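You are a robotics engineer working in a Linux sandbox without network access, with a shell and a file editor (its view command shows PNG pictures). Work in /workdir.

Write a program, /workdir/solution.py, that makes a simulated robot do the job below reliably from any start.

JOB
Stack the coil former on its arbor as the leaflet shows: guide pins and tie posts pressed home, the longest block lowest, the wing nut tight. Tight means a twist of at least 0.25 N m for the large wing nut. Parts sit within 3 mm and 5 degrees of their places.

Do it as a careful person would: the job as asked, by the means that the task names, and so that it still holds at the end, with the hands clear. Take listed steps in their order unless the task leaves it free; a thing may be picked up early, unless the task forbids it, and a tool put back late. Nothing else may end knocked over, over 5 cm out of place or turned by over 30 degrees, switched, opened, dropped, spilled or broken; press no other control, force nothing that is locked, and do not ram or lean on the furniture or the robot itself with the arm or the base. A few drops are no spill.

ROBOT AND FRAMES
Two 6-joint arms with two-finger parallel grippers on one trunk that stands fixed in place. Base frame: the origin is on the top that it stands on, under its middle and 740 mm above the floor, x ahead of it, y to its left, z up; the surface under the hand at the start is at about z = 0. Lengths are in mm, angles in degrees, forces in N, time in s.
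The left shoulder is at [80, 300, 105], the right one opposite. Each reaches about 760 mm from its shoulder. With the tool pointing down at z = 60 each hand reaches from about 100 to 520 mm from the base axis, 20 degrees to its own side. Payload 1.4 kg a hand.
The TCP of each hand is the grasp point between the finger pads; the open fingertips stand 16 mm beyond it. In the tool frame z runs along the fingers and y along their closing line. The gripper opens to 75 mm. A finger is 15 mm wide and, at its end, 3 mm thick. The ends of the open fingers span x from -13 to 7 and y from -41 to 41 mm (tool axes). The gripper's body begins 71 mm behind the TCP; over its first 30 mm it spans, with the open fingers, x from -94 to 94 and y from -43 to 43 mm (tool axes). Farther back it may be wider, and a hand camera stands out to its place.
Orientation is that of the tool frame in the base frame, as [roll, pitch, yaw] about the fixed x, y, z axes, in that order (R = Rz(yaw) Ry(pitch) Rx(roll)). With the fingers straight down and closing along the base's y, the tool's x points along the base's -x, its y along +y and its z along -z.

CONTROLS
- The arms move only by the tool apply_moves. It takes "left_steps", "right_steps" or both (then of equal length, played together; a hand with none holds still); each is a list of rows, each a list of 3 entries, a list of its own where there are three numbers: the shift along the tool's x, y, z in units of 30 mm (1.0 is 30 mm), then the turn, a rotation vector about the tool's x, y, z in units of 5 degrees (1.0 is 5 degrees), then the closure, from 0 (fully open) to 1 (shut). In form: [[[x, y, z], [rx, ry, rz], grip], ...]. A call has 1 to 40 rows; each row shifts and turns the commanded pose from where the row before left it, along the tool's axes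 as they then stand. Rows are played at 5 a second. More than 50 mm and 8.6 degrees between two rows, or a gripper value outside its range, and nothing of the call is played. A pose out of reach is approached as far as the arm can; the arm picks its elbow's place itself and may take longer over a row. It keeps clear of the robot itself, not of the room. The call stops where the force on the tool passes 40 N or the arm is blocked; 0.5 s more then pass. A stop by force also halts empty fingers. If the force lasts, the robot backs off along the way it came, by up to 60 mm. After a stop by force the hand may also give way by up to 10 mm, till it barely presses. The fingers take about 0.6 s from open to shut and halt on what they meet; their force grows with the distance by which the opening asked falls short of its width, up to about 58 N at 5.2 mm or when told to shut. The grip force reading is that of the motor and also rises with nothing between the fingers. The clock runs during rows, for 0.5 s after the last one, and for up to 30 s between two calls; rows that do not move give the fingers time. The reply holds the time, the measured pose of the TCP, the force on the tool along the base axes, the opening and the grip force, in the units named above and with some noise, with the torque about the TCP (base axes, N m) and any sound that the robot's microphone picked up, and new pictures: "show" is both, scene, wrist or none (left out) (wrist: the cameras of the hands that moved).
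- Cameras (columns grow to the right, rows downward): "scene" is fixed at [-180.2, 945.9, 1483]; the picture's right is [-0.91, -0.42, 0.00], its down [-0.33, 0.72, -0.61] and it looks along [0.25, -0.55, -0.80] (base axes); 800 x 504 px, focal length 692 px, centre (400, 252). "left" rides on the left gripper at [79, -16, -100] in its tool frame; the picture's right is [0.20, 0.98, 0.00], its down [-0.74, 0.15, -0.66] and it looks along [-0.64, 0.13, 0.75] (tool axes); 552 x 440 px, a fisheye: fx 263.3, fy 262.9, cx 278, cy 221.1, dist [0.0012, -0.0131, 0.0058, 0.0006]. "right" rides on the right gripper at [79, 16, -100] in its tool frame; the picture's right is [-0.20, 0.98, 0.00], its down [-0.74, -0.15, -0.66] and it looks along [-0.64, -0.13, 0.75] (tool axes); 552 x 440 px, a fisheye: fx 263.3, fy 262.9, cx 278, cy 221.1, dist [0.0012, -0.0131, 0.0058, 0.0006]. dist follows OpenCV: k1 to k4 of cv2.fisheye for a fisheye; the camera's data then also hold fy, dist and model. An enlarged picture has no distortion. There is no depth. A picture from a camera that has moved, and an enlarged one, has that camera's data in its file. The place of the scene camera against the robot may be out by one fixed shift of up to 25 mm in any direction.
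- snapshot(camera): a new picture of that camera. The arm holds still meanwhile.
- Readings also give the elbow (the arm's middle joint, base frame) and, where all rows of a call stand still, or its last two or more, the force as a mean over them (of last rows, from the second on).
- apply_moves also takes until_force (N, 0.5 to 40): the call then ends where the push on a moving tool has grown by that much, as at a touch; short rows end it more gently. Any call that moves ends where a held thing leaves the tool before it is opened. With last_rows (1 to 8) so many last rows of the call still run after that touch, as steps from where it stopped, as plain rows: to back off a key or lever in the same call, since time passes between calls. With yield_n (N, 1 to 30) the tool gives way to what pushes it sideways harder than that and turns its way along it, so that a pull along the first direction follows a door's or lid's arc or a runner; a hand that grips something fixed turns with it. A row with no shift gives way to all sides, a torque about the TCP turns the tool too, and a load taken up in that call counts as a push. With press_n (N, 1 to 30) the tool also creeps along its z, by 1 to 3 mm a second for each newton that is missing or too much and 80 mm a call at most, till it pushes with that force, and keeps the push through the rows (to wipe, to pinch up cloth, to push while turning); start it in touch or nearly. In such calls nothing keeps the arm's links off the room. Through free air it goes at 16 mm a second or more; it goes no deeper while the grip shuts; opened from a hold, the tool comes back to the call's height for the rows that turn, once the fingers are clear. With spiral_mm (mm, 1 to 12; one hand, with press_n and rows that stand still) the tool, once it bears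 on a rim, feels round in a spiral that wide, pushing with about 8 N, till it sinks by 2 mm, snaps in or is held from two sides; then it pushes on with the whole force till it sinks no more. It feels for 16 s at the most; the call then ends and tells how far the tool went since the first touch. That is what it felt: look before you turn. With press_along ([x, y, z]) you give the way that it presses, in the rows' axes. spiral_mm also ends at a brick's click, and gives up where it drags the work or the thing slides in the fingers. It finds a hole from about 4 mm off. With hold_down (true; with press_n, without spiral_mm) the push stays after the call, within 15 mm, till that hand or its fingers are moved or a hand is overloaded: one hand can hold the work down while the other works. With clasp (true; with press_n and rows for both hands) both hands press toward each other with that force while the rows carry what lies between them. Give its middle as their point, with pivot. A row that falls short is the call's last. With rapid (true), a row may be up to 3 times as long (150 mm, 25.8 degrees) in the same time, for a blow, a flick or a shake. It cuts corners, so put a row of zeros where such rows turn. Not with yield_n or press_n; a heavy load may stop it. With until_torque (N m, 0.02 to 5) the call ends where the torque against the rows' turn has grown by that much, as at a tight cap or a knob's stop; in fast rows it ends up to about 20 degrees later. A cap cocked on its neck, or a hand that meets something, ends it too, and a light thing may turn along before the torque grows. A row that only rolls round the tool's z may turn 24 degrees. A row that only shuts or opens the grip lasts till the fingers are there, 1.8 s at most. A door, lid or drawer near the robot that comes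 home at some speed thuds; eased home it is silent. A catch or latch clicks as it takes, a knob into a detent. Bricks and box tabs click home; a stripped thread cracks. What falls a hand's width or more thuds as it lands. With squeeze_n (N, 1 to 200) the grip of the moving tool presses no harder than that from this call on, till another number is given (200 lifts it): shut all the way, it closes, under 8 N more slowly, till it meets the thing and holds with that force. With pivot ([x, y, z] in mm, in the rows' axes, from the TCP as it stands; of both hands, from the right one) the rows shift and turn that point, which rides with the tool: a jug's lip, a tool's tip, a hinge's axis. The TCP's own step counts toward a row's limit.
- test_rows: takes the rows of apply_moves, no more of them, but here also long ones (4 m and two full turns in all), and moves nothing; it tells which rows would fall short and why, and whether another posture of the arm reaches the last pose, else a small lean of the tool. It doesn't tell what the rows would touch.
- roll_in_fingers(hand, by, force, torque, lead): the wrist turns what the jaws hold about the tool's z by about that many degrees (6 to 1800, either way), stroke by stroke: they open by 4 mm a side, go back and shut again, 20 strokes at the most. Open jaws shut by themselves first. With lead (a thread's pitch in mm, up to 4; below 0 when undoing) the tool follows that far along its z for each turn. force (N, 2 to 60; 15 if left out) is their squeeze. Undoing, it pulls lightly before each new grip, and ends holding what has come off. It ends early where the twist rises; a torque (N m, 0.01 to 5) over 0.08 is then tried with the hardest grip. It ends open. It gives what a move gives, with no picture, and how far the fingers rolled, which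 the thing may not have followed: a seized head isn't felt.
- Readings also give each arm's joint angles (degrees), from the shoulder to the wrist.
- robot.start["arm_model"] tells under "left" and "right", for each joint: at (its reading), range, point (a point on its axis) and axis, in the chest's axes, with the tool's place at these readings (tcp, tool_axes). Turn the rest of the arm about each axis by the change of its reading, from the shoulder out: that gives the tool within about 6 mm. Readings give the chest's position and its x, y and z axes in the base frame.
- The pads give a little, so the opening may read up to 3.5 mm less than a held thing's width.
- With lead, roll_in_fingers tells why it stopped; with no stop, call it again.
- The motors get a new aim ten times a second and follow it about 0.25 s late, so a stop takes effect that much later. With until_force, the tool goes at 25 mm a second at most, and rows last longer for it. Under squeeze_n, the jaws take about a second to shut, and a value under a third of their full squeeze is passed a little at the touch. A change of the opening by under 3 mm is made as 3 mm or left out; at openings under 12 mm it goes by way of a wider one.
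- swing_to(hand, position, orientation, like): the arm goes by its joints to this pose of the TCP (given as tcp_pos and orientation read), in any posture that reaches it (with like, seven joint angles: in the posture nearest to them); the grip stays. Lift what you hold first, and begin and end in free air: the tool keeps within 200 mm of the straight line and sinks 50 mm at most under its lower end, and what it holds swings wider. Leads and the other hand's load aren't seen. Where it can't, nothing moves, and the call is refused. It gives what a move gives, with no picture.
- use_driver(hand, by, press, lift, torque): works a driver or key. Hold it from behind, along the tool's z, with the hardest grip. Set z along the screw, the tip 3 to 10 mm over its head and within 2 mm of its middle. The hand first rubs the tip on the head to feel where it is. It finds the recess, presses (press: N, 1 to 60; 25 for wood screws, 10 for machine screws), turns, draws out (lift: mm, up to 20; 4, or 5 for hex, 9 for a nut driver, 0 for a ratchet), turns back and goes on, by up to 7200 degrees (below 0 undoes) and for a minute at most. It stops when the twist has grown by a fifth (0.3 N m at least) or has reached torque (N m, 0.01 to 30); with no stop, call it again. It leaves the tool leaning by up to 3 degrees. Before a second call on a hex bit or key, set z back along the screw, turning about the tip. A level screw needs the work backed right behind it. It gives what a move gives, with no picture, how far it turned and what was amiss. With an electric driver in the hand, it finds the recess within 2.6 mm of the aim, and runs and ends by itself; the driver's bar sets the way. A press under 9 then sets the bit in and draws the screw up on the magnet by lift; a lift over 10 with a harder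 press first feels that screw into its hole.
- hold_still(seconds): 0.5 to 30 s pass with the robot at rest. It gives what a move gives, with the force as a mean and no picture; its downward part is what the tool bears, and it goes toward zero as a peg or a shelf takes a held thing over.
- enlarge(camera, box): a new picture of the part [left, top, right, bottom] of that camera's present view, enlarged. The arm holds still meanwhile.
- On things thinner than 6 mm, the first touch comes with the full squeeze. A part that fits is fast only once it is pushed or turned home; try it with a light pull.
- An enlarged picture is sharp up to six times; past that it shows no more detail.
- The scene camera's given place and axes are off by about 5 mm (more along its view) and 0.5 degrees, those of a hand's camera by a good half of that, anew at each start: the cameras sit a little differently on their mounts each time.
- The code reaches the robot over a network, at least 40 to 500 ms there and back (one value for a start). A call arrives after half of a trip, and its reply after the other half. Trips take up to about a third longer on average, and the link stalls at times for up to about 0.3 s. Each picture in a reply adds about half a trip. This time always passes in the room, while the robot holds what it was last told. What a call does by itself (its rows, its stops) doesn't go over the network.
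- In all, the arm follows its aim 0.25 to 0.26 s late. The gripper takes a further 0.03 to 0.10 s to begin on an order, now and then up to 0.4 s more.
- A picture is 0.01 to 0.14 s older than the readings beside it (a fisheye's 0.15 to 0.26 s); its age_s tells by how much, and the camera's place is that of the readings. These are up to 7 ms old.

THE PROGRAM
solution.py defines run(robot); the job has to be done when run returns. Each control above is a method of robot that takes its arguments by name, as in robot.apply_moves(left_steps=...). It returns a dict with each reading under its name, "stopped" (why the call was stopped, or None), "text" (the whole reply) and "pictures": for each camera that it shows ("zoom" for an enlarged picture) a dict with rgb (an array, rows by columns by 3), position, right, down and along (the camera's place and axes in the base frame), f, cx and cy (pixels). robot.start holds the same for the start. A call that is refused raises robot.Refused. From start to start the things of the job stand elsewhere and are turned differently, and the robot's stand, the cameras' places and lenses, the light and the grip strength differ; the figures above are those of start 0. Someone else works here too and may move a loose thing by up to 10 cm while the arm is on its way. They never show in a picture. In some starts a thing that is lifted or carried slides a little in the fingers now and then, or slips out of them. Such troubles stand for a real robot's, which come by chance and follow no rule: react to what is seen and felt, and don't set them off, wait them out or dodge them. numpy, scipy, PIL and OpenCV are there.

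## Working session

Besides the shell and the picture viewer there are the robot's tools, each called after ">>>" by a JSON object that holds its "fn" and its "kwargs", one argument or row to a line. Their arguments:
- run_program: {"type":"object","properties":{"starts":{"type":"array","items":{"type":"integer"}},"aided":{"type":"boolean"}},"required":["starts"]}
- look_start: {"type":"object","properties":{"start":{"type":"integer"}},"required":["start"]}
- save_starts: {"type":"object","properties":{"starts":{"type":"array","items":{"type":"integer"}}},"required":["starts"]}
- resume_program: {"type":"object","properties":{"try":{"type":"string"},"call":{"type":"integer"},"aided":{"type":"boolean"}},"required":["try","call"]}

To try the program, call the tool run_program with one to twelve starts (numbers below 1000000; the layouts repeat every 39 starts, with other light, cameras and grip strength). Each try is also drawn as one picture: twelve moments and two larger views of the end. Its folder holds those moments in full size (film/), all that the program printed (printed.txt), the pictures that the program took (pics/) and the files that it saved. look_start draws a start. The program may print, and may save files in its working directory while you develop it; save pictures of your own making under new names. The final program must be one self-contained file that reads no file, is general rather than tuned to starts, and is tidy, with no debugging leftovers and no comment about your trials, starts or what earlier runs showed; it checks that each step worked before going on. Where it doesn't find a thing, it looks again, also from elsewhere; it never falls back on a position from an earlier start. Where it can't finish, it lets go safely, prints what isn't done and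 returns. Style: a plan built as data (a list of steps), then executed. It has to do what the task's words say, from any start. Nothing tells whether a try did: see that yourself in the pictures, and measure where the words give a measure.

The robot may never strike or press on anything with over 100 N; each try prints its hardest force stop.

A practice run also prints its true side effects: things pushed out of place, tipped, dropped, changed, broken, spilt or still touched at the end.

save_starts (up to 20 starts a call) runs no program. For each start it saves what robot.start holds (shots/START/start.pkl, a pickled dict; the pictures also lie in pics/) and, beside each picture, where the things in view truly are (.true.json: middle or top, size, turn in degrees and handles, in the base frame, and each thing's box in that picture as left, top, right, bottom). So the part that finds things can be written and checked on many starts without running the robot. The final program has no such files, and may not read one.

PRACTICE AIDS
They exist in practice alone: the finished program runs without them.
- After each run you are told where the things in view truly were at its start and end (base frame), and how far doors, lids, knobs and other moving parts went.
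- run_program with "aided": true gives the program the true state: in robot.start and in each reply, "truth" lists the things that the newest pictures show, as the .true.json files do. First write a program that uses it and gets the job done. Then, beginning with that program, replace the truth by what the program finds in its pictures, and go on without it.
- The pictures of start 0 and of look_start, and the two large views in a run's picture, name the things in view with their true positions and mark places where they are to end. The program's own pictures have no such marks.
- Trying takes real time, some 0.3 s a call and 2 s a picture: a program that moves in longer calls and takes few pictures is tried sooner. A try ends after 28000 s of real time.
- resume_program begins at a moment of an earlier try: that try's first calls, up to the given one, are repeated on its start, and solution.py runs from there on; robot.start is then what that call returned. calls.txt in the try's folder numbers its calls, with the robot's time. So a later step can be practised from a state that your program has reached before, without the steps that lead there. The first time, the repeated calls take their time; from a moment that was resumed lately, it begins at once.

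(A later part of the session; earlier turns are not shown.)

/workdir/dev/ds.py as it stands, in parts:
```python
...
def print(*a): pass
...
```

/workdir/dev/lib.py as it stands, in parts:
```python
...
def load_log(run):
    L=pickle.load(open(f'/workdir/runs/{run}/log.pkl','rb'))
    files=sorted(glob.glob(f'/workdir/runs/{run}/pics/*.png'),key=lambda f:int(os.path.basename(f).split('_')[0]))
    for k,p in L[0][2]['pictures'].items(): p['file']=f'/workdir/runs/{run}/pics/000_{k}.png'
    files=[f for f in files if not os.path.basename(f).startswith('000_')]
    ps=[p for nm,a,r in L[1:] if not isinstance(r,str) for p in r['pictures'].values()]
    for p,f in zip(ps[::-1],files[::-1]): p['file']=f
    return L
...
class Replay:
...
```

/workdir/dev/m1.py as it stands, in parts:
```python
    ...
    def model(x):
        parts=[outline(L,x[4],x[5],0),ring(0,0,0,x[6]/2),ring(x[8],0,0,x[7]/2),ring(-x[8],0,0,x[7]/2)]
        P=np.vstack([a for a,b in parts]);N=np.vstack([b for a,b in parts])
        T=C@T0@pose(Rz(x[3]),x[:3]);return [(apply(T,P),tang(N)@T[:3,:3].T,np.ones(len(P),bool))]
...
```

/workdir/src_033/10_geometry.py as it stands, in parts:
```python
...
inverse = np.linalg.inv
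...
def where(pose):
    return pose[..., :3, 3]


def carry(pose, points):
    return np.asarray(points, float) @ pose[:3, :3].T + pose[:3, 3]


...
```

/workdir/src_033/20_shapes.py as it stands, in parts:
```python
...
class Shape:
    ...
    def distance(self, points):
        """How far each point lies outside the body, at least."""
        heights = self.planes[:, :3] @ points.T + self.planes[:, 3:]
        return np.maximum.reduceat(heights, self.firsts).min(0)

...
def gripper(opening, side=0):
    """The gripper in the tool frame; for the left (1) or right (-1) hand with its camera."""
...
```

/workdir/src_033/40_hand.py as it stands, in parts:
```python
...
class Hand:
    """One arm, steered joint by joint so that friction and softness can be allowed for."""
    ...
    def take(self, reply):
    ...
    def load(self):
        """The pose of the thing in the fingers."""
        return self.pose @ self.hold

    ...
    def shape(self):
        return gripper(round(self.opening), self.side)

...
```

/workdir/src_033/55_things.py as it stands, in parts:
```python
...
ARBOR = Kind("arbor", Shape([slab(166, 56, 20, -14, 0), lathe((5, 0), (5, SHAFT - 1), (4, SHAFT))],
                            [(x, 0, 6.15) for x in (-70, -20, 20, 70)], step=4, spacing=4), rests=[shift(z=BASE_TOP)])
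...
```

>>> {"fn": "run_program", "kwargs": {
  "starts": [510,514,517,521,525,530,537,539,540,541,543,545],
  "aided": true
}}

```text
start 510: the program ran to its end; ended at 437 s after 198 calls; force stops 0; side effects: none; picture: runs/036_start510/film.png
truly, at the start (base frame, mm): cheek plate middle [245.0, 207.0, 17.0], turned 13.0 degrees; red former block middle [448.0, -602.0, 6.0], turned 96.0 degrees; cheek plate middle [265.0, 122.0, 17.0], turned 13.0 degrees; yellow former block middle [488.0, -194.0, 6.0], turned -28.0 degrees; cheek plate middle [285.0, 36.0, 17.0], turned 13.0 degrees; green former block middle [599.0, -527.0, 6.0], turned 117.0 degrees; cheek plate middle [381.0, 239.0, 17.0], turned 13.0 degrees; blue former block middle [334.0, -429.0, 6.0], turned -142.0 degrees; cheek plate middle [401.0, 154.0, 17.0], turned 13.0 degrees; white former block middle [293.0, -288.0, 6.0], turned -121.0 degrees; cheek plate middle [421.0, 69.0, 17.0], turned 13.0 degrees; guide pin middle [445.0, -298.0, 59.0], turned -91.0 degrees; guide pin middle [495.0, -299.0, 59.0], turned -91.0 degrees; brass tie post middle [235.0, -48.0, 7.0], turned 168.0 degrees; brass tie post middle [509.0, -360.0, 7.0], turned -160.0 degrees; large wing nut middle [209.0, -366.0, 11.0], turned -91.0 degrees
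truly, at the end (base frame, mm): cheek plate middle [245.0, 207.0, 17.0], turned 13.0 degrees; red former block middle [448.0, -602.0, 6.0], turned 96.0 degrees; cheek plate middle [265.0, 122.0, 17.0], turned 13.0 degrees; yellow former block middle [488.0, -194.0, 6.0], turned -28.0 degrees; cheek plate middle [386.0, -135.0, 51.0], turned 90.0 degrees; green former block middle [599.0, -527.0, 6.0], turned 117.0 degrees; cheek plate middle [381.0, 239.0, 17.0], turned 13.0 degrees; blue former block middle [334.0, -429.0, 6.0], turned -142.0 degrees; cheek plate middle [401.0, 154.0, 17.0], turned 13.0 degrees; white former block middle [293.0, -288.0, 6.0], turned -121.0 degrees; cheek plate middle [421.0, 69.0, 17.0], turned 13.0 degrees; guide pin middle [385.0, -155.0, 92.0], turned -31.0 degrees; guide pin middle [385.0, -115.0, 92.0], turned -135.0 degrees; brass tie post middle [235.0, -48.0, 7.0], turned 168.0 degrees; brass tie post middle [509.0, -360.0, 7.0], turned -160.0 degrees; large wing nut middle [209.0, -366.0, 11.0], turned -91.0 degrees
196 425s The coil former is stacked and its nut is tight. | setbacks 2 | wall 562 cpu 61

start 514: the program ran to its end; ended at 592 s after 271 calls; force stops 0; side effects: none; picture: runs/036_start514/film.png
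truly, at the start (base frame, mm): cheek plate middle [223.0, 259.0, 17.0], turned 10.0 degrees; red former block middle [496.0, -431.0, 6.0], turned 107.0 degrees; cheek plate middle [239.0, 173.0, 17.0], turned 10.0 degrees; yellow former block middle [176.0, -229.0, 6.0], turned 130.0 degrees; cheek plate middle [255.0, 87.0, 17.0], turned 10.0 degrees; green former block middle [151.0, -376.0, 6.0], turned -37.0 degrees; cheek plate middle [361.0, 285.0, 17.0], turned 10.0 degrees; blue former block middle [236.0, -527.0, 6.0], turned 39.0 degrees; cheek plate middle [377.0, 198.0, 17.0], turned 10.0 degrees; white former block middle [350.0, -438.0, 6.0], turned -43.0 degrees; cheek plate middle [392.0, 112.0, 17.0], turned 10.0 degrees; guide pin middle [433.0, -220.0, 59.0], turned -113.0 degrees; guide pin middle [478.0, -240.0, 59.0], turned -113.0 degrees; brass tie post middle [363.0, -306.0, 7.0], turned 180.0 degrees; brass tie post middle [231.0, -20.0, 7.0], turned 25.0 degrees; large wing nut middle [471.0, -145.0, 11.0], turned -38.0 degrees
truly, at the end (base frame, mm): cheek plate middle [223.0, 259.0, 17.0], turned 10.0 degrees; red former block middle [496.0, -431.0, 6.0], turned 107.0 degrees; cheek plate middle [239.0, 173.0, 17.0], turned 10.0 degrees; yellow former block middle [176.0, -229.0, 6.0], turned 130.0 degrees; cheek plate middle [385.0, -86.0, 51.0], turned -90.0 degrees; green former block middle [151.0, -376.0, 6.0], turned -37.0 degrees; cheek plate middle [361.0, 285.0, 17.0], turned 10.0 degrees; blue former block middle [236.0, -527.0, 6.0], turned 39.0 degrees; cheek plate middle [377.0, 198.0, 17.0], turned 10.0 degrees; white former block middle [350.0, -438.0, 6.0], turned -43.0 degrees; cheek plate middle [392.0, 112.0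, 17.0], turned 10.0 degrees; guide pin middle [385.0, -105.0, 92.0], turned -44.0 degrees; guide pin middle [385.0, -65.0, 92.0], turned -119.0 degrees; brass tie post middle [363.0, -306.0, 7.0], turned 180.0 degrees; large wing nut middle [471.0, -145.0, 11.0], turned -38.0 degrees; ribbed plate rest middle [308.0, 186.0, 7.0], turned -80.0 degrees
269 580s The coil former is stacked and its nut is tight. | setbacks 1 | wall 764 cpu 68

start 517: the program ran to its end; ended at 748 s after 337 calls; force stops 0; side effects: cf cheek1 is still touched; picture: runs/036_start517/film.png
truly, at the start (base frame, mm): cheek plate middle [340.0, 479.0, 17.0], turned -24.0 degrees; red former block middle [586.0, -325.0, 6.0], turned 129.0 degrees; cheek plate middle [304.0, 399.0, 17.0], turned -24.0 degrees; yellow former block middle [289.0, 139.0, 6.0], turned -132.0 degrees; cheek plate middle [268.0, 319.0, 17.0], turned -24.0 degrees; green former block middle [449.0, -123.0, 6.0], turned 28.0 degrees; cheek plate middle [468.0, 422.0, 17.0], turned -24.0 degrees; blue former block middle [265.0, -300.0, 6.0], turned 85.0 degrees; cheek plate middle [432.0, 342.0, 17.0], turned -24.0 degrees; white former block middle [256.0, -194.0, 6.0], turned 42.0 degrees; cheek plate middle [396.0, 262.0, 17.0], turned -24.0 degrees; guide pin middle [305.0, -112.0, 59.0], turned -90.0 degrees; guide pin middle [355.0, -111.0, 59.0], turned -90.0 degrees; brass tie post middle [321.0, -8.0, 7.0], turned -122.0 degrees; brass tie post middle [212.0, -330.0, 7.0], turned 84.0 degrees; large wing nut middle [482.0, 12.0, 11.0], turned 13.0 degrees
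truly, at the end (base frame, mm): cheek plate middle [340.0, 479.0, 17.0], turned -24.0 degrees; red former block middle [586.0, -325.0, 6.0], turned 129.0 degrees; cheek plate middle [377.0, 66.0, 193.0], turned -89.0 degrees; yellow former block middle [289.0, 139.0, 6.0], turned -132.0 degrees; cheek plate middle [268.0, 319.0, 17.0], turned -24.0 degrees; green former block middle [449.0, -123.0, 6.0], turned 28.0 degrees; cheek plate middle [468.0, 422.0, 17.0], turned -24.0 degrees; blue former block middle [265.0, -300.0, 6.0], turned 85.0 degrees; cheek plate middle [432.0, 342.0, 17.0], turned -24.0 degrees; white former block middle [256.0, -194.0, 6.0], turned 42.0 degrees; cheek plate middle [396.0, 262.0, 17.0], turned -24.0 degrees; guide pin middle [385.0, 45.0, 92.0], turned -2.0 degrees; guide pin middle [385.0, 85.0, 92.0], turned -152.0 degrees; brass tie post middle [321.0, -8.0, 7.0], turned -122.0 degrees; brass tie post middle [212.0, -330.0, 7.0], turned 84.0 degrees; large wing nut middle [482.0, 12.0, 11.0], turned 13.0 degrees
337 748s TIME UP | setbacks 3 | wall 1002 cpu 87

start 521: the program ran to its end; ended at 381 s after 168 calls; force stops 0; side effects: none; picture: runs/036_start521/film.png
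truly, at the start (base frame, mm): cheek plate middle [328.0, 450.0, 17.0], turned 8.0 degrees; red former block middle [538.0, -234.0, 6.0], turned -38.0 degrees; cheek plate middle [340.0, 363.0, 17.0], turned 8.0 degrees; yellow former block middle [451.0, -374.0, 6.0], turned -83.0 degrees; cheek plate middle [353.0, 276.0, 17.0], turned 8.0 degrees; green former block middle [444.0, -145.0, 6.0], turned -102.0 degrees; cheek plate middle [466.0, 470.0, 17.0], turned 8.0 degrees; blue former block middle [164.0, -236.0, 6.0], turned -52.0 degrees; cheek plate middle [479.0, 383.0, 17.0], turned 8.0 degrees; white former block middle [195.0, 47.0, 6.0], turned -110.0 degrees; cheek plate middle [491.0, 296.0, 17.0], turned 8.0 degrees; guide pin middle [314.0, -158.0, 59.0], turned -68.0 degrees; guide pin middle [360.0, -138.0, 59.0], turned -68.0 degrees; brass tie post middle [480.0, -32.0, 7.0], turned 63.0 degrees; brass tie post middle [290.0, 184.0, 7.0], turned -53.0 degrees; large wing nut middle [248.0, 124.0, 11.0], turned -169.0 degrees
truly, at the end (base frame, mm): cheek plate middle [328.0, 450.0, 17.0], turned 8.0 degrees; red former block middle [538.0, -234.0, 6.0], turned -38.0 degrees; cheek plate middle [340.0, 363.0, 17.0], turned 8.0 degrees; yellow former block middle [451.0, -374.0, 6.0], turned -83.0 degrees; cheek plate middle [385.0, 64.0, 51.0], turned -89.0 degrees; green former block middle [444.0, -145.0, 6.0], turned -102.0 degrees; cheek plate middle [466.0, 470.0, 17.0], turned 8.0 degrees; blue former block middle [164.0, -236.0, 6.0], turned -52.0 degrees; cheek plate middle [479.0, 383.0, 17.0], turned 8.0 degrees; white former block middle [195.0, 47.0, 6.0], turned -110.0 degrees; cheek plate middle [491.0, 296.0, 17.0],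 turned 8.0 degrees; guide pin middle [385.0, 45.0, 92.0], turned 0.0 degrees; guide pin middle [385.0, 85.0, 92.0], turned -135.0 degrees; brass tie post middle [480.0, -32.0, 7.0], turned 63.0 degrees; brass tie post middle [290.0, 184.0, 7.0], turned -53.0 degrees; large wing nut middle [248.0, 124.0, 11.0], turned -169.0 degrees
166 371s The coil former is stacked and its nut is tight. | setbacks 0 | wall 445 cpu 44

start 525: the program ran to its end; ended at 764 s after 309 calls; force stops 0; side effects: cf cheek1 is still touched; picture: runs/036_start525/film.png
truly, at the start (base frame, mm): cheek plate middle [244.0, 339.0, 17.0], turned 20.0 degrees; red former block middle [572.0, -262.0, 6.0], turned 149.0 degrees; cheek plate middle [273.0, 256.0, 17.0], turned 20.0 degrees; yellow former block middle [208.0, 40.0, 6.0], turned 73.0 degrees; cheek plate middle [303.0, 173.0, 17.0], turned 20.0 degrees; green former block middle [486.0, -105.0, 6.0], turned 168.0 degrees; cheek plate middle [376.0, 385.0, 17.0], turned 20.0 degrees; blue former block middle [205.0, -357.0, 6.0], turned -176.0 degrees; cheek plate middle [405.0, 303.0, 17.0], turned 20.0 degrees; white former block middle [453.0, -334.0, 6.0], turned -8.0 degrees; cheek plate middle [435.0, 220.0, 17.0], turned 20.0 degrees; guide pin middle [347.0, -175.0, 59.0], turned -86.0 degrees; guide pin middle [397.0, -171.0, 59.0], turned -86.0 degrees; brass tie post middle [189.0, -259.0, 7.0], turned 9.0 degrees; brass tie post middle [452.0, 23.0, 7.0], turned 106.0 degrees; large wing nut middle [157.0, -122.0, 11.0], turned -55.0 degrees
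truly, at the end (base frame, mm): cheek plate middle [244.0, 339.0, 17.0], turned 20.0 degrees; red former block middle [572.0, -262.0, 6.0], turned 149.0 degrees; cheek plate middle [385.0, -34.0, 149.0], turned -91.0 degrees; yellow former block middle [208.0, 40.0, 6.0], turned 73.0 degrees; cheek plate middle [303.0, 173.0, 17.0], turned 20.0 degrees; green former block middle [486.0, -105.0, 6.0], turned 168.0 degrees; cheek plate middle [376.0, 385.0, 17.0], turned 20.0 degrees; blue former block middle [205.0, -357.0, 6.0], turned -176.0 degrees; cheek plate middle [405.0, 303.0, 17.0], turned 20.0 degrees; white former block middle [453.0, -334.0, 6.0], turned -8.0 degrees; cheek plate middle [435.0, 220.0, 17.0], turned 20.0 degrees; guide pin middle [385.0, -55.0, 92.0], turned -76.0 degrees; guide pin middle [386.0, -16.0, 92.0], turned -162.0 degrees; brass tie post middle [189.0, -259.0, 7.0], turned 9.0 degrees; brass tie post middle [452.0, 23.0, 7.0], turned 106.0 degrees; large wing nut middle [157.0, -122.0, 11.0], turned -55.0 degrees
309 764s TIME UP | setbacks 2 | wall 1008 cpu 69

start 530: the program ran to its end; ended at 324 s after 152 calls; force stops 0; side effects: none; picture: runs/036_start530/film.png
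truly, at the start (base frame, mm): cheek plate middle [272.0, 350.0, 17.0], turned 3.0 degrees; red former block middle [110.0, -99.0, 6.0], turned -5.0 degrees; cheek plate middle [276.0, 262.0, 17.0], turned 3.0 degrees; yellow former block middle [190.0, -230.0, 6.0], turned 117.0 degrees; cheek plate middle [280.0, 175.0, 17.0], turned 3.0 degrees; green former block middle [483.0, -326.0, 6.0], turned -99.0 degrees; cheek plate middle [411.0, 357.0, 17.0], turned 3.0 degrees; blue former block middle [398.0, -266.0, 6.0], turned 56.0 degrees; cheek plate middle [416.0, 269.0, 17.0], turned 3.0 degrees; white former block middle [423.0, 63.0, 6.0], turned -86.0 degrees; cheek plate middle [420.0, 182.0, 17.0], turned 3.0 degrees; guide pin middle [308.0, -161.0, 59.0], turned -103.0 degrees; guide pin middle [357.0, -172.0, 59.0], turned -103.0 degrees; brass tie post middle [152.0, 91.0, 7.0], turned 37.0 degrees; brass tie post middle [211.0, -327.0, 7.0], turned -1.0 degrees; large wing nut middle [410.0, -23.0, 11.0], turned 29.0 degrees
truly, at the end (base frame, mm): cheek plate middle [272.0, 350.0, 17.0], turned 3.0 degrees; red former block middle [110.0, -99.0, 6.0], turned -5.0 degrees; cheek plate middle [276.0, 262.0, 17.0], turned 3.0 degrees; yellow former block middle [190.0, -230.0, 6.0], turned 117.0 degrees; cheek plate middle [335.0, 15.0, 51.0], turned -91.0 degrees; green former block middle [483.0, -326.0, 6.0], turned -99.0 degrees; cheek plate middle [411.0, 357.0, 17.0], turned 3.0 degrees; blue former block middle [398.0, -266.0, 6.0], turned 56.0 degrees; cheek plate middle [416.0, 269.0, 17.0], turned 3.0 degrees; white former block middle [423.0, 63.0, 6.0], turned -86.0 degrees; cheek plate middle [420.0, 182.0, 17.0], turned 3.0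 degrees; guide pin middle [334.0, -5.0, 92.0], turned -45.0 degrees; guide pin middle [335.0, 35.0, 92.0], turned -122.0 degrees; brass tie post middle [211.0, -327.0, 7.0], turned -1.0 degrees; large wing nut middle [410.0, -23.0, 11.0], turned 29.0 degrees; ribbed plate rest middle [346.0, 266.0, 7.0], turned -87.0 degrees
150 314s The coil former is stacked and its nut is tight. | setbacks 0 | wall 413 cpu 51

start 537: the program ran to its end; ended at 628 s after 237 calls; force stops 0; side effects: none; picture: runs/036_start537/film.png
truly, at the start (base frame, mm): cheek plate middle [210.0, 351.0, 17.0], turned 3.0 degrees; red former block middle [487.0, -420.0, 6.0], turned -109.0 degrees; cheek plate middle [215.0, 263.0, 17.0], turned 3.0 degrees; yellow former block middle [430.0, 2.0, 6.0], turned -22.0 degrees; cheek plate middle [220.0, 176.0, 17.0], turned 3.0 degrees; green former block middle [260.0, -282.0, 6.0], turned 179.0 degrees; cheek plate middle [350.0, 359.0, 17.0], turned 3.0 degrees; blue former block middle [194.0, -213.0, 6.0], turned 160.0 degrees; cheek plate middle [355.0, 271.0, 17.0], turned 3.0 degrees; white former block middle [360.0, -367.0, 6.0], turned -81.0 degrees; cheek plate middle [360.0, 184.0, 17.0], turned 3.0 degrees; guide pin middle [408.0, -185.0, 59.0], turned -53.0 degrees; guide pin middle [448.0, -155.0, 59.0], turned -53.0 degrees; brass tie post middle [346.0, 86.0, 7.0], turned 144.0 degrees; brass tie post middle [467.0, 101.0, 7.0], turned -123.0 degrees; large wing nut middle [198.0, 57.0, 11.0], turned 145.0 degrees
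truly, at the end (base frame, mm): cheek plate middle [210.0, 351.0, 17.0], turned 3.0 degrees; red former block middle [487.0, -420.0, 6.0], turned -109.0 degrees; cheek plate middle [215.0, 263.0, 17.0], turned 3.0 degrees; yellow former block middle [430.0, 2.0, 6.0], turned -22.0 degrees; cheek plate middle [220.0, 176.0, 17.0], turned 3.0 degrees; green former block middle [260.0, -282.0, 6.0], turned 179.0 degrees; cheek plate middle [335.0, -35.0, 51.0], turned -90.0 degrees; blue former block middle [194.0, -213.0, 6.0], turned 160.0 degrees; cheek plate middle [355.0, 271.0, 17.0], turned 3.0 degrees; white former block middle [360.0, -367.0, 6.0], turned -81.0 degrees; cheek plate middle [360.0, 184.0, 17.0], turned 3.0 degrees; guide pin middle [335.0, -55.0, 92.0], turned -74.0 degrees; guide pin middle [335.0, -15.0, 92.0], turned -119.0 degrees; brass tie post middle [346.0, 86.0, 7.0], turned 144.0 degrees; brass tie post middle [467.0, 101.0, 7.0], turned -123.0 degrees; large wing nut middle [198.0, 57.0, 11.0], turned 145.0 degrees
235 618s The coil former is stacked and its nut is tight. | setbacks 1 | wall 767 cpu 59

start 539: the program ran to its end; ended at 538 s after 260 calls; force stops 0; side effects: none; picture: runs/036_start539/film.png
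truly, at the start (base frame, mm): cheek plate middle [200.0, 396.0, 17.0], turned 4.0 degrees; red former block middle [421.0, -367.0, 6.0], turned -25.0 degrees; cheek plate middle [205.0, 308.0, 17.0], turned 4.0 degrees; yellow former block middle [121.0, -13.0, 6.0], turned -88.0 degrees; cheek plate middle [211.0, 221.0, 17.0], turned 4.0 degrees; green former block middle [524.0, -236.0, 6.0], turned 144.0 degrees; cheek plate middle [340.0, 405.0, 17.0], turned 4.0 degrees; blue former block middle [182.0, -308.0, 6.0], turned 47.0 degrees; cheek plate middle [345.0, 317.0, 17.0], turned 4.0 degrees; white former block middle [255.0, 67.0, 6.0], turned 140.0 degrees; cheek plate middle [350.0, 229.0, 17.0], turned 4.0 degrees; guide pin middle [291.0, -116.0, 59.0], turned -81.0 degrees; guide pin middle [341.0, -108.0, 59.0], turned -81.0 degrees; brass tie post middle [411.0, 49.0, 7.0], turned -123.0 degrees; brass tie post middle [366.0, -280.0, 7.0], turned 173.0 degrees; large wing nut middle [432.0, -73.0, 11.0], turned 119.0 degrees
truly, at the end (base frame, mm): cheek plate middle [200.0, 396.0, 17.0], turned 4.0 degrees; red former block middle [421.0, -367.0, 6.0], turned -25.0 degrees; cheek plate middle [205.0, 308.0, 17.0], turned 4.0 degrees; yellow former block middle [121.0, -13.0, 6.0], turned -88.0 degrees; cheek plate middle [211.0, 221.0, 17.0], turned 4.0 degrees; green former block middle [524.0, -236.0, 6.0], turned 144.0 degrees; cheek plate middle [340.0, 405.0, 17.0], turned 4.0 degrees; blue former block middle [182.0, -308.0, 6.0], turned 47.0 degrees; cheek plate middle [335.0, 15.0, 51.0], turned -90.0 degrees; white former block middle [255.0, 67.0, 6.0], turned 140.0 degrees; cheek plate middle [350.0, 229.0, 17.0], turned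 4.0 degrees; guide pin middle [335.0, -5.0, 92.0], turned -60.0 degrees; guide pin middle [335.0, 35.0, 92.0], turned -136.0 degrees; brass tie post middle [411.0, 49.0, 7.0], turned -123.0 degrees; brass tie post middle [366.0, -280.0, 7.0], turned 173.0 degrees; large wing nut middle [432.0, -73.0, 11.0], turned 119.0 degrees
258 529s The coil former is stacked and its nut is tight. | setbacks 3 | wall 759 cpu 66

start 540: the program ran to its end; ended at 799 s after 342 calls; force stops 0; side effects: none; picture: runs/036_start540/film.png
truly, at the start (base frame, mm): cheek plate middle [306.0, 442.0, 17.0], turned -14.0 degrees; red former block middle [451.0, -409.0, 6.0], turned 107.0 degrees; cheek plate middle [284.0, 357.0, 17.0], turned -14.0 degrees; yellow former block middle [326.0, -108.0, 6.0], turned -127.0 degrees; cheek plate middle [263.0, 272.0, 17.0], turned -14.0 degrees; green former block middle [522.0, -183.0, 6.0], turned -30.0 degrees; cheek plate middle [441.0, 408.0, 17.0], turned -14.0 degrees; blue former block middle [90.0, -137.0, 6.0], turned 69.0 degrees; cheek plate middle [420.0, 322.0, 17.0], turned -14.0 degrees; white former block middle [411.0, -259.0, 6.0], turned -151.0 degrees; cheek plate middle [399.0, 237.0, 17.0], turned -14.0 degrees; guide pin middle [434.0, -86.0, 59.0], turned -96.0 degrees; guide pin middle [483.0, -91.0, 59.0], turned -96.0 degrees; brass tie post middle [274.0, 147.0, 7.0], turned 154.0 degrees; brass tie post middle [237.0, -281.0, 7.0], turned -161.0 degrees; large wing nut middle [457.0, 35.0, 11.0], turned -111.0 degrees
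truly, at the end (base frame, mm): cheek plate middle [306.0, 442.0, 17.0], turned -14.0 degrees; red former block middle [451.0, -409.0, 6.0], turned 107.0 degrees; cheek plate middle [385.0, 66.0, 51.0], turned -90.0 degrees; yellow former block middle [326.0, -108.0, 6.0], turned -127.0 degrees; cheek plate middle [263.0, 272.0, 17.0], turned -14.0 degrees; green former block middle [522.0, -183.0, 6.0], turned -30.0 degrees; cheek plate middle [441.0, 408.0, 17.0], turned -14.0 degrees; blue former block middle [90.0, -137.0, 6.0], turned 69.0 degrees; cheek plate middle [420.0, 322.0, 17.0], turned -14.0 degrees; white former block middle [411.0, -259.0, 6.0], turned -151.0 degrees; cheek plate middle [399.0, 237.0, 17.0], turned -14.0 degrees; guide pin middle [385.0, 45.0, 92.0], turned -76.0 degrees; guide pin middle [386.0, 85.0, 92.0], turned -156.0 degrees; brass tie post middle [274.0, 147.0, 7.0], turned 154.0 degrees; brass tie post middle [237.0, -281.0, 7.0], turned -161.0 degrees; large wing nut middle [457.0, 35.0, 11.0], turned -111.0 degrees
340 789s The coil former is stacked and its nut is tight. | setbacks 3 | wall 947 cpu 80

start 541: the program ran to its end; ended at 328 s after 147 calls; force stops 0; side effects: none; picture: runs/036_start541/film.png
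truly, at the start (base frame, mm): cheek plate middle [340.0, 383.0, 17.0], turned -24.0 degrees; red former block middle [574.0, -348.0, 6.0], turned 178.0 degrees; cheek plate middle [304.0, 303.0, 17.0], turned -24.0 degrees; yellow former block middle [479.0, -79.0, 6.0], turned -63.0 degrees; cheek plate middle [268.0, 223.0, 17.0], turned -24.0 degrees; green former block middle [473.0, -173.0, 6.0], turned -172.0 degrees; cheek plate middle [468.0, 325.0, 17.0], turned -24.0 degrees; blue former block middle [214.0, -262.0, 6.0], turned -20.0 degrees; cheek plate middle [431.0, 245.0, 17.0], turned -24.0 degrees; white former block middle [349.0, -382.0, 6.0], turned 92.0 degrees; cheek plate middle [395.0, 165.0, 17.0], turned -24.0 degrees; guide pin middle [360.0, -267.0, 59.0], turned -69.0 degrees; guide pin middle [408.0, -247.0, 59.0], turned -63.0 degrees; brass tie post middle [311.0, -188.0, 7.0], turned 114.0 degrees; brass tie post middle [511.0, 64.0, 7.0], turned 37.0 degrees; large wing nut middle [273.0, 60.0, 11.0], turned 71.0 degrees
truly, at the end (base frame, mm): cheek plate middle [340.0, 383.0, 17.0], turned -24.0 degrees; red former block middle [574.0, -348.0, 6.0], turned 178.0 degrees; cheek plate middle [385.0, -35.0, 51.0], turned -90.0 degrees; yellow former block middle [479.0, -79.0, 6.0], turned -63.0 degrees; cheek plate middle [268.0, 223.0, 17.0], turned -24.0 degrees; green former block middle [473.0, -173.0, 6.0], turned -172.0 degrees; cheek plate middle [468.0, 325.0, 17.0], turned -24.0 degrees; blue former block middle [214.0, -262.0, 6.0], turned -20.0 degrees; cheek plate middle [431.0, 245.0, 17.0], turned -24.0 degrees; white former block middle [349.0, -382.0, 6.0], turned 92.0 degrees; cheek plate middle [395.0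, 165.0, 17.0], turned -24.0 degrees; guide pin middle [385.0, -55.0, 92.0], turned 30.0 degrees; guide pin middle [385.0, -15.0, 92.0], turned -142.0 degrees; brass tie post middle [311.0, -188.0, 7.0], turned 114.0 degrees; brass tie post middle [511.0, 64.0, 7.0], turned 37.0 degrees; ribbed plate rest middle [368.0, 274.0, 7.0], turned -114.0 degrees
145 320s The coil former is stacked and its nut is tight. | setbacks 0 | wall 431 cpu 43

start 543: the program ran to its end; ended at 759 s after 333 calls; force stops 0; side effects: cf arbor is still touched; cf cheek1 is still touched; cf pin1 is still touched; picture: runs/036_start543/film.png
truly, at the start (base frame, mm): cheek plate middle [225.0, 266.0, 17.0], turned 32.0 degrees; red former block middle [525.0, -311.0, 6.0], turned -149.0 degrees; cheek plate middle [272.0, 192.0, 17.0], turned 32.0 degrees; yellow former block middle [179.0, -144.0, 6.0], turned 4.0 degrees; cheek plate middle [319.0, 118.0, 17.0], turned 32.0 degrees; green former block middle [384.0, -491.0, 6.0], turned 151.0 degrees; cheek plate middle [343.0, 341.0, 17.0], turned 32.0 degrees; blue former block middle [213.0, -247.0, 6.0], turned 94.0 degrees; cheek plate middle [390.0, 267.0, 17.0], turned 32.0 degrees; white former block middle [458.0, -40.0, 6.0], turned 92.0 degrees; cheek plate middle [437.0, 193.0, 17.0], turned 32.0 degrees; guide pin middle [348.0, -240.0, 59.0], turned -63.0 degrees; guide pin middle [393.0, -217.0, 59.0], turned -63.0 degrees; brass tie post middle [471.0, -202.0, 7.0], turned -34.0 degrees; brass tie post middle [421.0, -372.0, 7.0], turned -22.0 degrees; large wing nut middle [246.0, -20.0, 11.0], turned -128.0 degrees
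truly, at the end (base frame, mm): cheek plate middle [225.0, 266.0, 17.0], turned 32.0 degrees; red former block middle [525.0, -311.0, 6.0], turned -149.0 degrees; cheek plate middle [239.0, 303.0, 223.0], turned 2.0 degrees; yellow former block middle [179.0, -144.0, 6.0], turned 4.0 degrees; cheek plate middle [319.0, 118.0, 17.0], turned 32.0 degrees; green former block middle [384.0, -491.0, 6.0], turned 151.0 degrees; cheek plate middle [343.0, 341.0, 17.0], turned 32.0 degrees; blue former block middle [213.0, -247.0, 6.0], turned 94.0 degrees; cheek plate middle [390.0, 267.0, 17.0], turned 32.0 degrees; white former block middle [458.0, -40.0, 6.0], turned 92.0 degrees; cheek plate middle [437.0, 193.0, 17.0], turned 32.0 degrees; guide pin middle [385.0, -105.0, 92.0], turned -68.0 degrees; guide pin middle [385.0, -66.0, 92.0], turned -130.0 degrees; brass tie post middle [471.0, -202.0, 7.0], turned -34.0 degrees; brass tie post middle [421.0, -372.0, 7.0], turned -22.0 degrees; large wing nut middle [246.0, -20.0, 11.0], turned -128.0 degrees
333 759s TIME UP | setbacks 2 | wall 1000 cpu 71

start 545: the program ran to its end; ended at 421 s after 162 calls; force stops 0; side effects: none; picture: runs/036_start545/film.png
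truly, at the start (base frame, mm): cheek plate middle [319.0, 545.0, 17.0], turned -5.0 degrees; red former block middle [498.0, -168.0, 6.0], turned -44.0 degrees; cheek plate middle [312.0, 458.0, 17.0], turned -5.0 degrees; yellow former block middle [432.0, -274.0, 6.0], turned -21.0 degrees; cheek plate middle [304.0, 370.0, 17.0], turned -5.0 degrees; green former block middle [356.0, -30.0, 6.0], turned 65.0 degrees; cheek plate middle [459.0, 533.0, 17.0], turned -5.0 degrees; blue former block middle [202.0, -115.0, 6.0], turned 130.0 degrees; cheek plate middle [451.0, 445.0, 17.0], turned -5.0 degrees; white former block middle [266.0, -217.0, 6.0], turned -40.0 degrees; cheek plate middle [443.0, 358.0, 17.0], turned -5.0 degrees; guide pin middle [455.0, 64.0, 59.0], turned -98.0 degrees; guide pin middle [505.0, 56.0, 59.0], turned -98.0 degrees; brass tie post middle [248.0, 268.0, 7.0], turned -39.0 degrees; brass tie post middle [319.0, 138.0, 6.0], turned -48.0 degrees; large wing nut middle [133.0, 10.0, 11.0], turned -175.0 degrees
truly, at the end (base frame, mm): cheek plate middle [319.0, 545.0, 17.0], turned -5.0 degrees; red former block middle [498.0, -168.0, 6.0], turned -44.0 degrees; cheek plate middle [385.0, 165.0, 51.0], turned -90.0 degrees; yellow former block middle [432.0, -274.0, 6.0], turned -21.0 degrees; cheek plate middle [304.0, 370.0, 17.0], turned -5.0 degrees; green former block middle [356.0, -30.0, 6.0], turned 65.0 degrees; cheek plate middle [459.0, 533.0, 17.0], turned -5.0 degrees; blue former block middle [202.0, -115.0, 6.0], turned 130.0 degrees; cheek plate middle [451.0, 445.0, 17.0], turned -5.0 degrees; white former block middle [266.0, -217.0, 6.0], turned -40.0 degrees; cheek plate middle [443.0, 358.0, 17.0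], turned -5.0 degrees; guide pin middle [385.0, 145.0, 92.0], turned -74.0 degrees; guide pin middle [385.0, 185.0, 92.0], turned 180.0 degrees; brass tie post middle [248.0, 268.0, 7.0], turned -39.0 degrees; brass tie post middle [319.0, 138.0, 6.0], turned -48.0 degrees; large wing nut middle [133.0, 10.0, 11.0], turned -175.0 degrees
160 408s The coil former is stacked and its nut is tight. | setbacks 0 | wall 465 cpu 51
```

```bash
cd /workdir; rm -f tmp/EXPERIMENT; for d in runs/036_*; do echo "== ${d: -3} dips@pins=$(grep -c 'dip 98.0 11' $d/notes.txt)"; grep -h "LEAN\|PREVENT\|Setback\|nudge" $d/notes.txt | sed 's/\.0\b//g; s/  */ /g; s/ [0-9]*s / /' | cut -c1-130; done
```

```text
== 510 dips@pins=1
100 Setback: the guide pin does not go into its hole.
122 LEANED -20 90 [ 0.3 0.1 -0.2]
149 LEANED 20 135 [-1.4 0.8 1. ]
151 PREVENT 1
157 LEAN [ 0.7 -0.4] 0.75 [-1.3 0.1] 0.76 arbor [0.86] true [([385, -155], 0), ([384, -115], 1)]
166 Setback: the right arm was stopped: stopped in row 8 (right hand): the held thing left the tool; the commanded pose is now the
== 514 dips@pins=11
104 LEANED -20 270 [ 0.3 -2.2 -0.2]
129 LEANED 20 315 [ 1.6 -1.1 -2.1]
131 PREVENT 0
137 LEAN [ 1.9 -1.4] 0.72 [ 0.2 -1. ] 0.78 arbor [0.82] true [([385, -106], 0), ([386, -66], 1)]
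184 Setback: the plate does not go on.
194 LEAN [ 2.2 -2.3] 0.74 [ 0.9 -1.2] 0.76 arbor [0.87] true [([385, -106], 1), ([386, -67], 2)]
203 nudge right [-3.5 2.6 0.4] left [ 2.2 -2.2 -0.3] w 6.1
210 nudge right [-1.5 1.3 0.4] left [ 0.2 0.4 -0.1] w 4.9
216 LEAN [ 3.4 -2.4] 0.78 [ 0.7 -0.1] 0.78 arbor [0.86] true [([385, -105], 0), ([386, -66], 2)]
225 nudge right [-3.4 2.3 0.3] left [ 1.3 -1.9 -0.1] w 5.9
233 LEAN [ 1.8 -2.2] 0.78 [ 0.8 -0.1] 0.73 arbor [0.86] true [([385, -105], 0), ([386, -66], 2)]
242 nudge right [-1.1 2.1 0.3] left [ 0.5 -1.3 -1.1] w 6.7
248 LEAN [-0.5 -1.2] 0.72 [1. 0.1] 0.72 arbor [0.92] true [([385, -105], 0), ([385, -66], 1)]
== 517 dips@pins=20
114 LEANED -20 90 [ 1.2 1.4 -0. ]
119 Setback: the guide pin lies otherwise than it did.
143 LEANED 20 225 [-1.5 -1.7 -1.2]
145 PREVENT 0
151 LEAN [0.4 0.9] 0.69 [-0.9 -2.1] 0.66 arbor [0.87] true [([385, 46], 1), ([384, 84], 1)]
198 Setback: the plate does not go on.
207 LEAN [ 0.4 -0.3] 0.71 [ 1.6 -4.5] 0.73 arbor [0.88] true [([385, 45], 0), ([386, 83], 2)]
216 nudge right [-3.2 4.9 0.5] left [ 3. -4.6 -1. ] w 7
223 LEAN [ 0.5 -0.8] 0.72 [ 5. -5.1] 0.7 arbor [0.84] true [([385, 45], 0), ([387, 83], 4)]
232 nudge right [-5. 5. 0.7] left [ 2.8 -4.6 -1. ] w 6.6
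239 LEAN [ 0.4 -0.3] 0.72 [ 5. -4.4] 0.69 arbor [0.87] true [([385, 45], 0), ([387, 83], 3)]
248 nudge right [-4.7 4.3 -0.2] left [ 3.8 -4.2 -0.2] w 6.6
256 LEAN [-0.1 -0.3] 0.72 [ 3.5 -3.7] 0.69 arbor [0.82] true [([384, 45], 0), ([387, 83], 3)]
265 nudge right [-3.8 3.8 0.3] left [ 3.8 -3.5 -1.5] w 6.6
309 Setback: the plate does not go on.
318 LEAN [ 0.5 -0.8] 0.76 [ 1.1 -1.3] 0.72 arbor [0.88] true [([385, 45], 0), ([386, 85], 1)]
327 nudge right [1.9 1.2 0.1] left [-1.9 -0.3 -0.2] w 7
334 LEAN [ 0.1 -0.5] 0.73 [-0.4 -1.3] 0.67 arbor [0.89] true [([385, 45], 0), ([385, 85], 1)]
== 521 dips@pins=1
88 LEANED -20 0 [ 2.1 -0.2 -1. ]
114 LEANED 20 270 [-0.4 -2.7 -0.9]
116 PREVENT 1
122 LEAN [1.2 0.2] 0.76 [ 0.2 -2.3] 0.74 arbor [0.87] true [([386, 45], 1), ([385, 83], 1)]
128 nudge left [0.1 2.3 0.1] left [ 0.3 -0.5 0. ] w 4.7
135 LEAN [1.2 0.1] 0.78 [ 1.3 -0.3] 0.79 arbor [0.89] true [([386, 45], 1), ([386, 84], 1)]
== 525 dips@pins=18
109 Setback: the guide pin does not go into its hole.
133 LEANED -20 90 [0.4 2.4 0.6]
157 LEANED 20 225 [-1.6 -1.7 0.7]
159 PREVENT 0
166 LEAN [0.6 0.6] 0.76 [-1.8 -2.7] 0.7 arbor [0.93] true [([385, -55], 1), ([384, -16], 2)]
209 Setback: the plate does not go on.
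218 LEAN [ 0.1 -0.1] 0.79 [ 1.5 -4.3] 0.8 arbor [0.93] true [([385, -55], 0), ([386, -17], 3)]
227 nudge right [0.3 4.4 0.3] left [-0.8 -3.4 -1.2] w 7
234 LEAN [0. 0.1] 0.78 [ 0.1 -2.8] 0.76 arbor [0.91] true [([385, -55], 0), ([385, -16], 2)]
243 nudge right [1.2 2.8 0.1] left [-1. -2.6 -0.9] w 6.8
250 LEAN [-0.2 -0.2] 0.73 [-0.1 -2.5] 0.71 arbor [0.93] true [([385, -55], 0), ([385, -16], 1)]
259 nudge right [0.4 2.4 0.7] left [-0.9 -2.3 -1.5] w 6.8
266 LEAN [-0.2 0. ] 0.78 [-0.3 -1.8] 0.8 arbor [0.91] true [([385, -55], 0), ([385, -16], 1)]
275 nudge right [1. 1.8 0.1] left [-0.9 -1.5 -0.2] w 6.8
== 530 dips@pins=1
87 LEANED -20 180 [-2.2 0.1 -1. ]
114 LEANED 20 135 [-0.4 1.5 0.7]
116 PREVENT 1
123 LEAN [-0.4 0.2] 0.78 [-1.1 -0.2] 0.75 arbor [0.84] true [([334, -5], 1), ([335, 35], 0)]
== 537 dips@pins=11
75 LEANED -20 315 [ 1.8 -2. 1.7]
102 LEANED 20 225 [-1.6 -1.5 -0.2]
104 PREVENT 0
110 LEAN [ 0.7 -1. ] 0.75 [-1.3 -2.1] 0.72 arbor [0.9] true [([335, -55], 1), ([334, -16], 2)]
153 Setback: the plate does not go on.
162 LEAN [ 0.6 -1. ] 0.74 [-0.2 -2.1] 0.72 arbor [0.92] true [([335, -56], 1), ([335, -16], 1)]
171 nudge right [ 1.2 2.1 -0.4] left [-1.2 -2. -1. ] w 6.1
178 LEAN [ 0.5 -0.7] 0.85 [-0.4 -1.9] 0.84 arbor [0.89] true [([335, -55], 0), ([335, -16], 1)]
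187 nudge right [0.7 1.9 0.2] left [-0.8 -2. -1.4] w 6.1
194 LEAN [ 0.3 -0.4] 0.85 [-0.3 -1.4] 0.77 arbor [0.9] true [([335, -55], 0), ([335, -16], 1)]
203 nudge right [0.5 1.4 0.1] left [-0.4 -1. -1.1] w 5.9
209 LEAN [ 0.2 -0.3] 0.85 [-0.1 -1.5] 0.84 arbor [0.91] true [([335, -55], 0), ([335, -16], 1)]
218 nudge right [0.7 1.5 0.1] left [-0.9 -1.2 -1.4] w 6.1
== 539 dips@pins=11
82 LEANED -20 135 [-1.2 1.9 1.9]
87 Setback: the guide pin lies otherwise than it did.
123 Setback: the left arm was stopped: stopped in row 4 (left hand): the arm was blocked; the commanded pose is now the measured o
146 LEANED 20 0 [ 2.7 0.1 -0.5]
148 PREVENT 0
154 LEAN [0.3 0.4] 0.67 [ 2.1 -0.4] 0.68 arbor [0.88] true [([335, -5], 0), ([336, 34], 1)]
206 Setback: the plate does not go on.
216 LEAN [ 3.4 -2.6] 0.89 [ 1.9 -1.8] 0.83 arbor [0.89] true [([336, -7], 2), ([336, 34], 1)]
221 nudge right [-3. 2.6 0.1] left [ 0. -0.5 0.7] w 4.4
231 nudge right [0.1 1.7 0.2] left [-0.2 -2.3 -1.5] w 6
238 LEAN [ 1.1 -0.1] 0.85 [ 0.1 -1.2] 0.84 arbor [0.89] true [([336, -5], 1), ([335, 34], 1)]
== 540 dips@pins=11
110 LEANED -20 135 [-1.6 1.8 1.7]
115 Setback: the guide pin lies otherwise than it did.
143 LEANED 20 45 [1.6 0.5 1.1]
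145 PREVENT 1
151 LEAN [2.3 1.4] 0.71 [-0.7 -0.1] 0.66 arbor [0.9] true [([385, 45], 0), ([386, 86], 1)]
157 nudge left [-2.9 -1.5 0.2] left [-0.3 -0.4 0.4] w 4.6
163 LEAN [ 1.8 -0.5] 0.73 [-0.5 0. ] 0.73 arbor [0.88] true [([385, 45], 0), ([386, 85], 1)]
169 nudge left [-0.9 0.5 0. ] left [ 0.1 -0.5 0.3] w 4.6
175 LEAN [ 2.1 -0.3] 0.77 [-0.2 0.2] 0.73 arbor [0.84] true [([385, 45], 0), ([386, 85], 1)]
181 nudge left [-2.4 0.4 0. ] left [ 0.1 -0.4 0.5] w 4.6
187 LEAN [ 2. -0.2] 0.7 [-0.5 -0. ] 0.69 arbor [0.89] true [([385, 45], 0), ([386, 85], 1)]
195 nudge left [-2.4 0.1 0.1] left [ 0.4 -0.4 0.2] w 4.6
203 Setback: the left arm was stopped: stopped in row 6 (left hand): the held thing left the tool; the commanded pose is now the m
248 Setback: the plate does not go on.
258 LEAN [ 2. -3.1] 0.75 [ 0.6 -0.5] 0.85 arbor [0.92] true [([385, 44], 0), ([386, 83], 2)]
267 nudge right [1.2 3.1 0.2] left [-1. -2. -1.3] w 6.9
274 LEAN [-0.5 -2.4] 0.71 [-0. -0.2] 0.77 arbor [0.9] true [([385, 45], 0), ([385, 84], 1)]
283 nudge right [0.6 2.4 0.2] left [-1. -1.9 -1.3] w 6.7
290 LEAN [-0.3 -1.7] 0.71 [-0.1 -0.3] 0.87 arbor [0.91] true [([385, 45], 0), ([385, 84], 1)]
299 nudge right [ 0.8 1.7 -0. ] left [-0.9 -1.4 -1. ] w 6.4
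306 LEAN [-0.2 -1.6] 0.72 [ 0. -0.2] 0.89 arbor [0.91] true [([385, 45], 0), ([385, 85], 1)]
315 nudge right [0.8 1.5 0.3] left [-1.2 -0.9 -0.5] w 6.2
== 541 dips@pins=1
83 LEANED -20 315 [ 1.2 -1.8 8.4]
111 LEANED 20 135 [-0.8 0.6 -0.3]
113 PREVENT 0
119 LEAN [ 0.8 -1.3] 0.73 [-0. 0.2] 0.72 arbor [0.9] true [([385, -56], 1), ([385, -15], 0)]
== 543 dips@pins=20
77 LEANED -20 135 [-1.8 1.2 -0.2]
104 LEANED 20 0 [ 1.8 0.8 -1.5]
106 PREVENT 0
112 LEAN [-0.6 0.6] 0.71 [2. 0.9] 0.76 arbor [0.9] true [([385, -105], 1), ([386, -65], 1)]
156 Setback: the plate does not go on.
166 LEAN [ 0.5 -0.5] 0.8 [ 2.6 -3.4] 0.82 arbor [0.92] true [([385, -105], 0), ([386, -67], 2)]
175 nudge right [-3.5 3.6 0.2] left [ 1.6 -3. 0.1] w 6.4
182 LEAN [ 0.6 -0.3] 0.83 [ 4.5 -4.2] 0.82 arbor [0.89] true [([385, -105], 0), ([387, -67], 4)]
191 nudge right [-3.7 4. 0.2] left [ 1.9 -3.6 -0.4] w 6.4
198 LEAN [ 0.7 -0.2] 0.8 [ 4.4 -4.2] 0.83 arbor [0.92] true [([385, -105], 0), ([387, -67], 3)]
207 nudge right [-3.5 4. 0.3] left [ 2.1 -4. -0.3] w 6.4
214 LEAN [ 0.7 -0.1] 0.78 [ 4.4 -4.3] 0.84 arbor [0.9] true [([385, -105], 0), ([387, -67], 4)]
223 nudge right [-3.2 4. 0.2] left [ 1.9 -3.9 -0.3] w 6.6
267 Setback: the plate does not go on.
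277 LEAN [ 0.2 -0.1] 0.8 [ 1.4 -3.1] 0.78 arbor [0.93] true [([385, -105], 0), ([386, -66], 2)]
286 nudge right [0.9 3.1 0.2] left [-0.3 -3.1 -1. ] w 6.6
293 LEAN [-0. 0.] 0.79 [-0.2 -2. ] 0.8 arbor [0.92] true [([385, -105], 0), ([385, -66], 1)]
302 nudge right [0.8 2.1 0.1] left [-0.8 -2. -0.8] w 6.6
309 LEAN [0. 0.1] 0.79 [-0.2 -1.6] 0.81 arbor [0.9] true [([385, -105], 0), ([385, -66], 1)]
318 nudge right [1. 1.7 0. ] left [-0.8 -1.8 -0.6] w 5.9
325 LEAN [-0.1 0.1] 0.84 [-0.5 -1.8] 0.8 arbor [0.92] true [([385, -105], 0), ([385, -66], 1)]
== 545 dips@pins=1
105 LEANED -20 0 [1.8 0.5 0.2]
132 LEANED 20 270 [ 0.5 -1.5 0.3]
134 PREVENT 0
140 LEAN [ 0.5 -0.9] 0.72 [0.5 0.2] 0.76 arbor [0.93] true [([385, 145], 0), ([385, 184], 1)]
```

```bash
cd /workdir; export OMP_NUM_THREADS=1; grep -n "def between" -A5 src/10_geometry.py; python3 - <<'E'
import glob,collections
C=collections.Counter()
for d in glob.glob('runs/0[23]*'):
    try: N=open(d+'/notes.txt').read()
    except: continue
    if d[5:8] in('035','036') or d[5:8]<'027': continue
    for part in N.split('MARK ')[1:]:
        n=part.count('dip 98.0 11')
        if n: C[(part.split()[0]=='2',n)]+=1
print(sorted(C.items()))
E
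awk '$1>=157 && $1<=175' runs/036_start510/notes.txt | cut -c1-140;  awk '$1>=187 && $1<=215' runs/036_start540/notes.txt | cut -c1-140
cat > tmp/t4.py <<'E'
exec(open('/workdir/dev/lib.py').read())
L=load_log('036_start517');print([(i,list(L[i][2]['pictures'].values())[0]['file'][-12:]) for i in range(204,226) if L[i][0]=='enlarge'])
D=pickle.load(open('/workdir/runs/036_start517/state_2.pkl','rb'));A=D['things'][0][1]
R=Replay('036_start517');h=Hand(R,'right');h.model.errors=D['hands'][1]['errors'];h.aim=None
for i in range(209,217):
    h.aim=None;h.take(L[i][2]);T=h.pose
    print(i,L[i][0],where(T).round(),T[:3,2].round(2),h.opening,[round(gripper(o,-1).distance(carry(inverse(T)@A,ARBOR.shape.cloud)).min(),1) for o in(4,22)])
E
python3 tmp/t4.py
```

```text
94:def between(start, end, fractions):
95-    """Poses on the straight way from one pose to another."""
96-    return start @ twist(np.outer(fractions, untwist(inverse(start) @ end)))
97-
98-
99-def tool_pose(heading, lean, roll=0.0):
[((False, 1), 165), ((False, 28), 1), ((True, 1), 33), ((True, 2), 2)]
157 340s LEAN [ 0.7 -0.4] 0.75 [-1.3  0.1] 0.76 arbor [0.86] true [([385.0, -155.0], 0), ([384.0, -115.0], 1)]
157 340s MARK 2
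157 340s choose plate right 11 lean 40 [-6.  0. 15.] at [276.  35.  16.]
160 352s   again 0.78 [ 4.9  0.3  2.8 -0.2 -0.1 -0.3]
164 361s STOPPED stopped in row 8 (right hand): the held thing left the tool; the commanded pose is now the
166 363s Setback: the right arm was stopped: stopped in row 8 (right hand): the held thing left the tool; the commanded pose is now the meas
170 371s choose plate right 11 lean 40 [-6.  0. 15.] at [280.  39.  13.]
174 383s   again 0.72 [ 1.7  0.4  6.3  0.7  0.6 -0.2]
187 445s LEAN [ 2.  -0.2] 0.7 [-0.5 -0. ] 0.69 arbor [0.89] true [([385.0, 45.0], 0), ([386.0, 85.0], 1)]
193 461s   torque [ 0.01  0.04 -0.03] yaw -0.2 w 4.6 F [ 2. -1.  1.]
194 463s   torque [-0.02 -0.02 -0.04] yaw -0.1 w 4.6 F [ 1. -0.  1.]
195 464s   torque [-0.06  0.02 -0.01] yaw -0.2 w 4.6 F [ 3. -0.  1.]
195 464s   nudge left [-2.4  0.1  0.1] left [ 0.4 -0.4  0.2] w 4.6
196 467s MARK 2
196 467s choose plate left 16 lean 40 [ 6. -0. 15.] at [298. 360.  17.]
198 473s   again 0.92 [ 4.3 -4.4  2.1 -1.1 -0.3  0.2]
201 480s STOPPED stopped in row 6 (left hand): the held thing left the tool; the commanded pose is now the 
203 481s Setback: the left arm was stopped: stopped in row 6 (left hand): the held thing left the tool; the commanded pose is now the measur
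206 485s choose plate left 17 lean 40 [ 6. -0. 15.] at [297. 369.  17.]
208 490s   again 0.93 [-0.2 -0.8  1.  -0.7  0.4  0.1]
212 497s   load 0.79 [-1.1  0.3 -0.4 -0.1 -0.  -0. ] w 55.0
212 497s placing 10 low 18
[(205, '243_zoom.png'), (207, '245_zoom.png'), (209, '247_zoom.png'), (221, '260_zoom.png'), (223, '262_zoom.png'), (225, '265_zoom.png')]Traceback (most recent call last):
  File "/workdir/tmp/t4.py", line 4, in <module>
    R=Replay('036_start517');h=Hand(R,'right');h.model.errors=D['hands'][1]['errors'];h.aim=None
                                                              ~~~~~~~~~~~~~^^^^^^^^^^
KeyError: 'errors'
```

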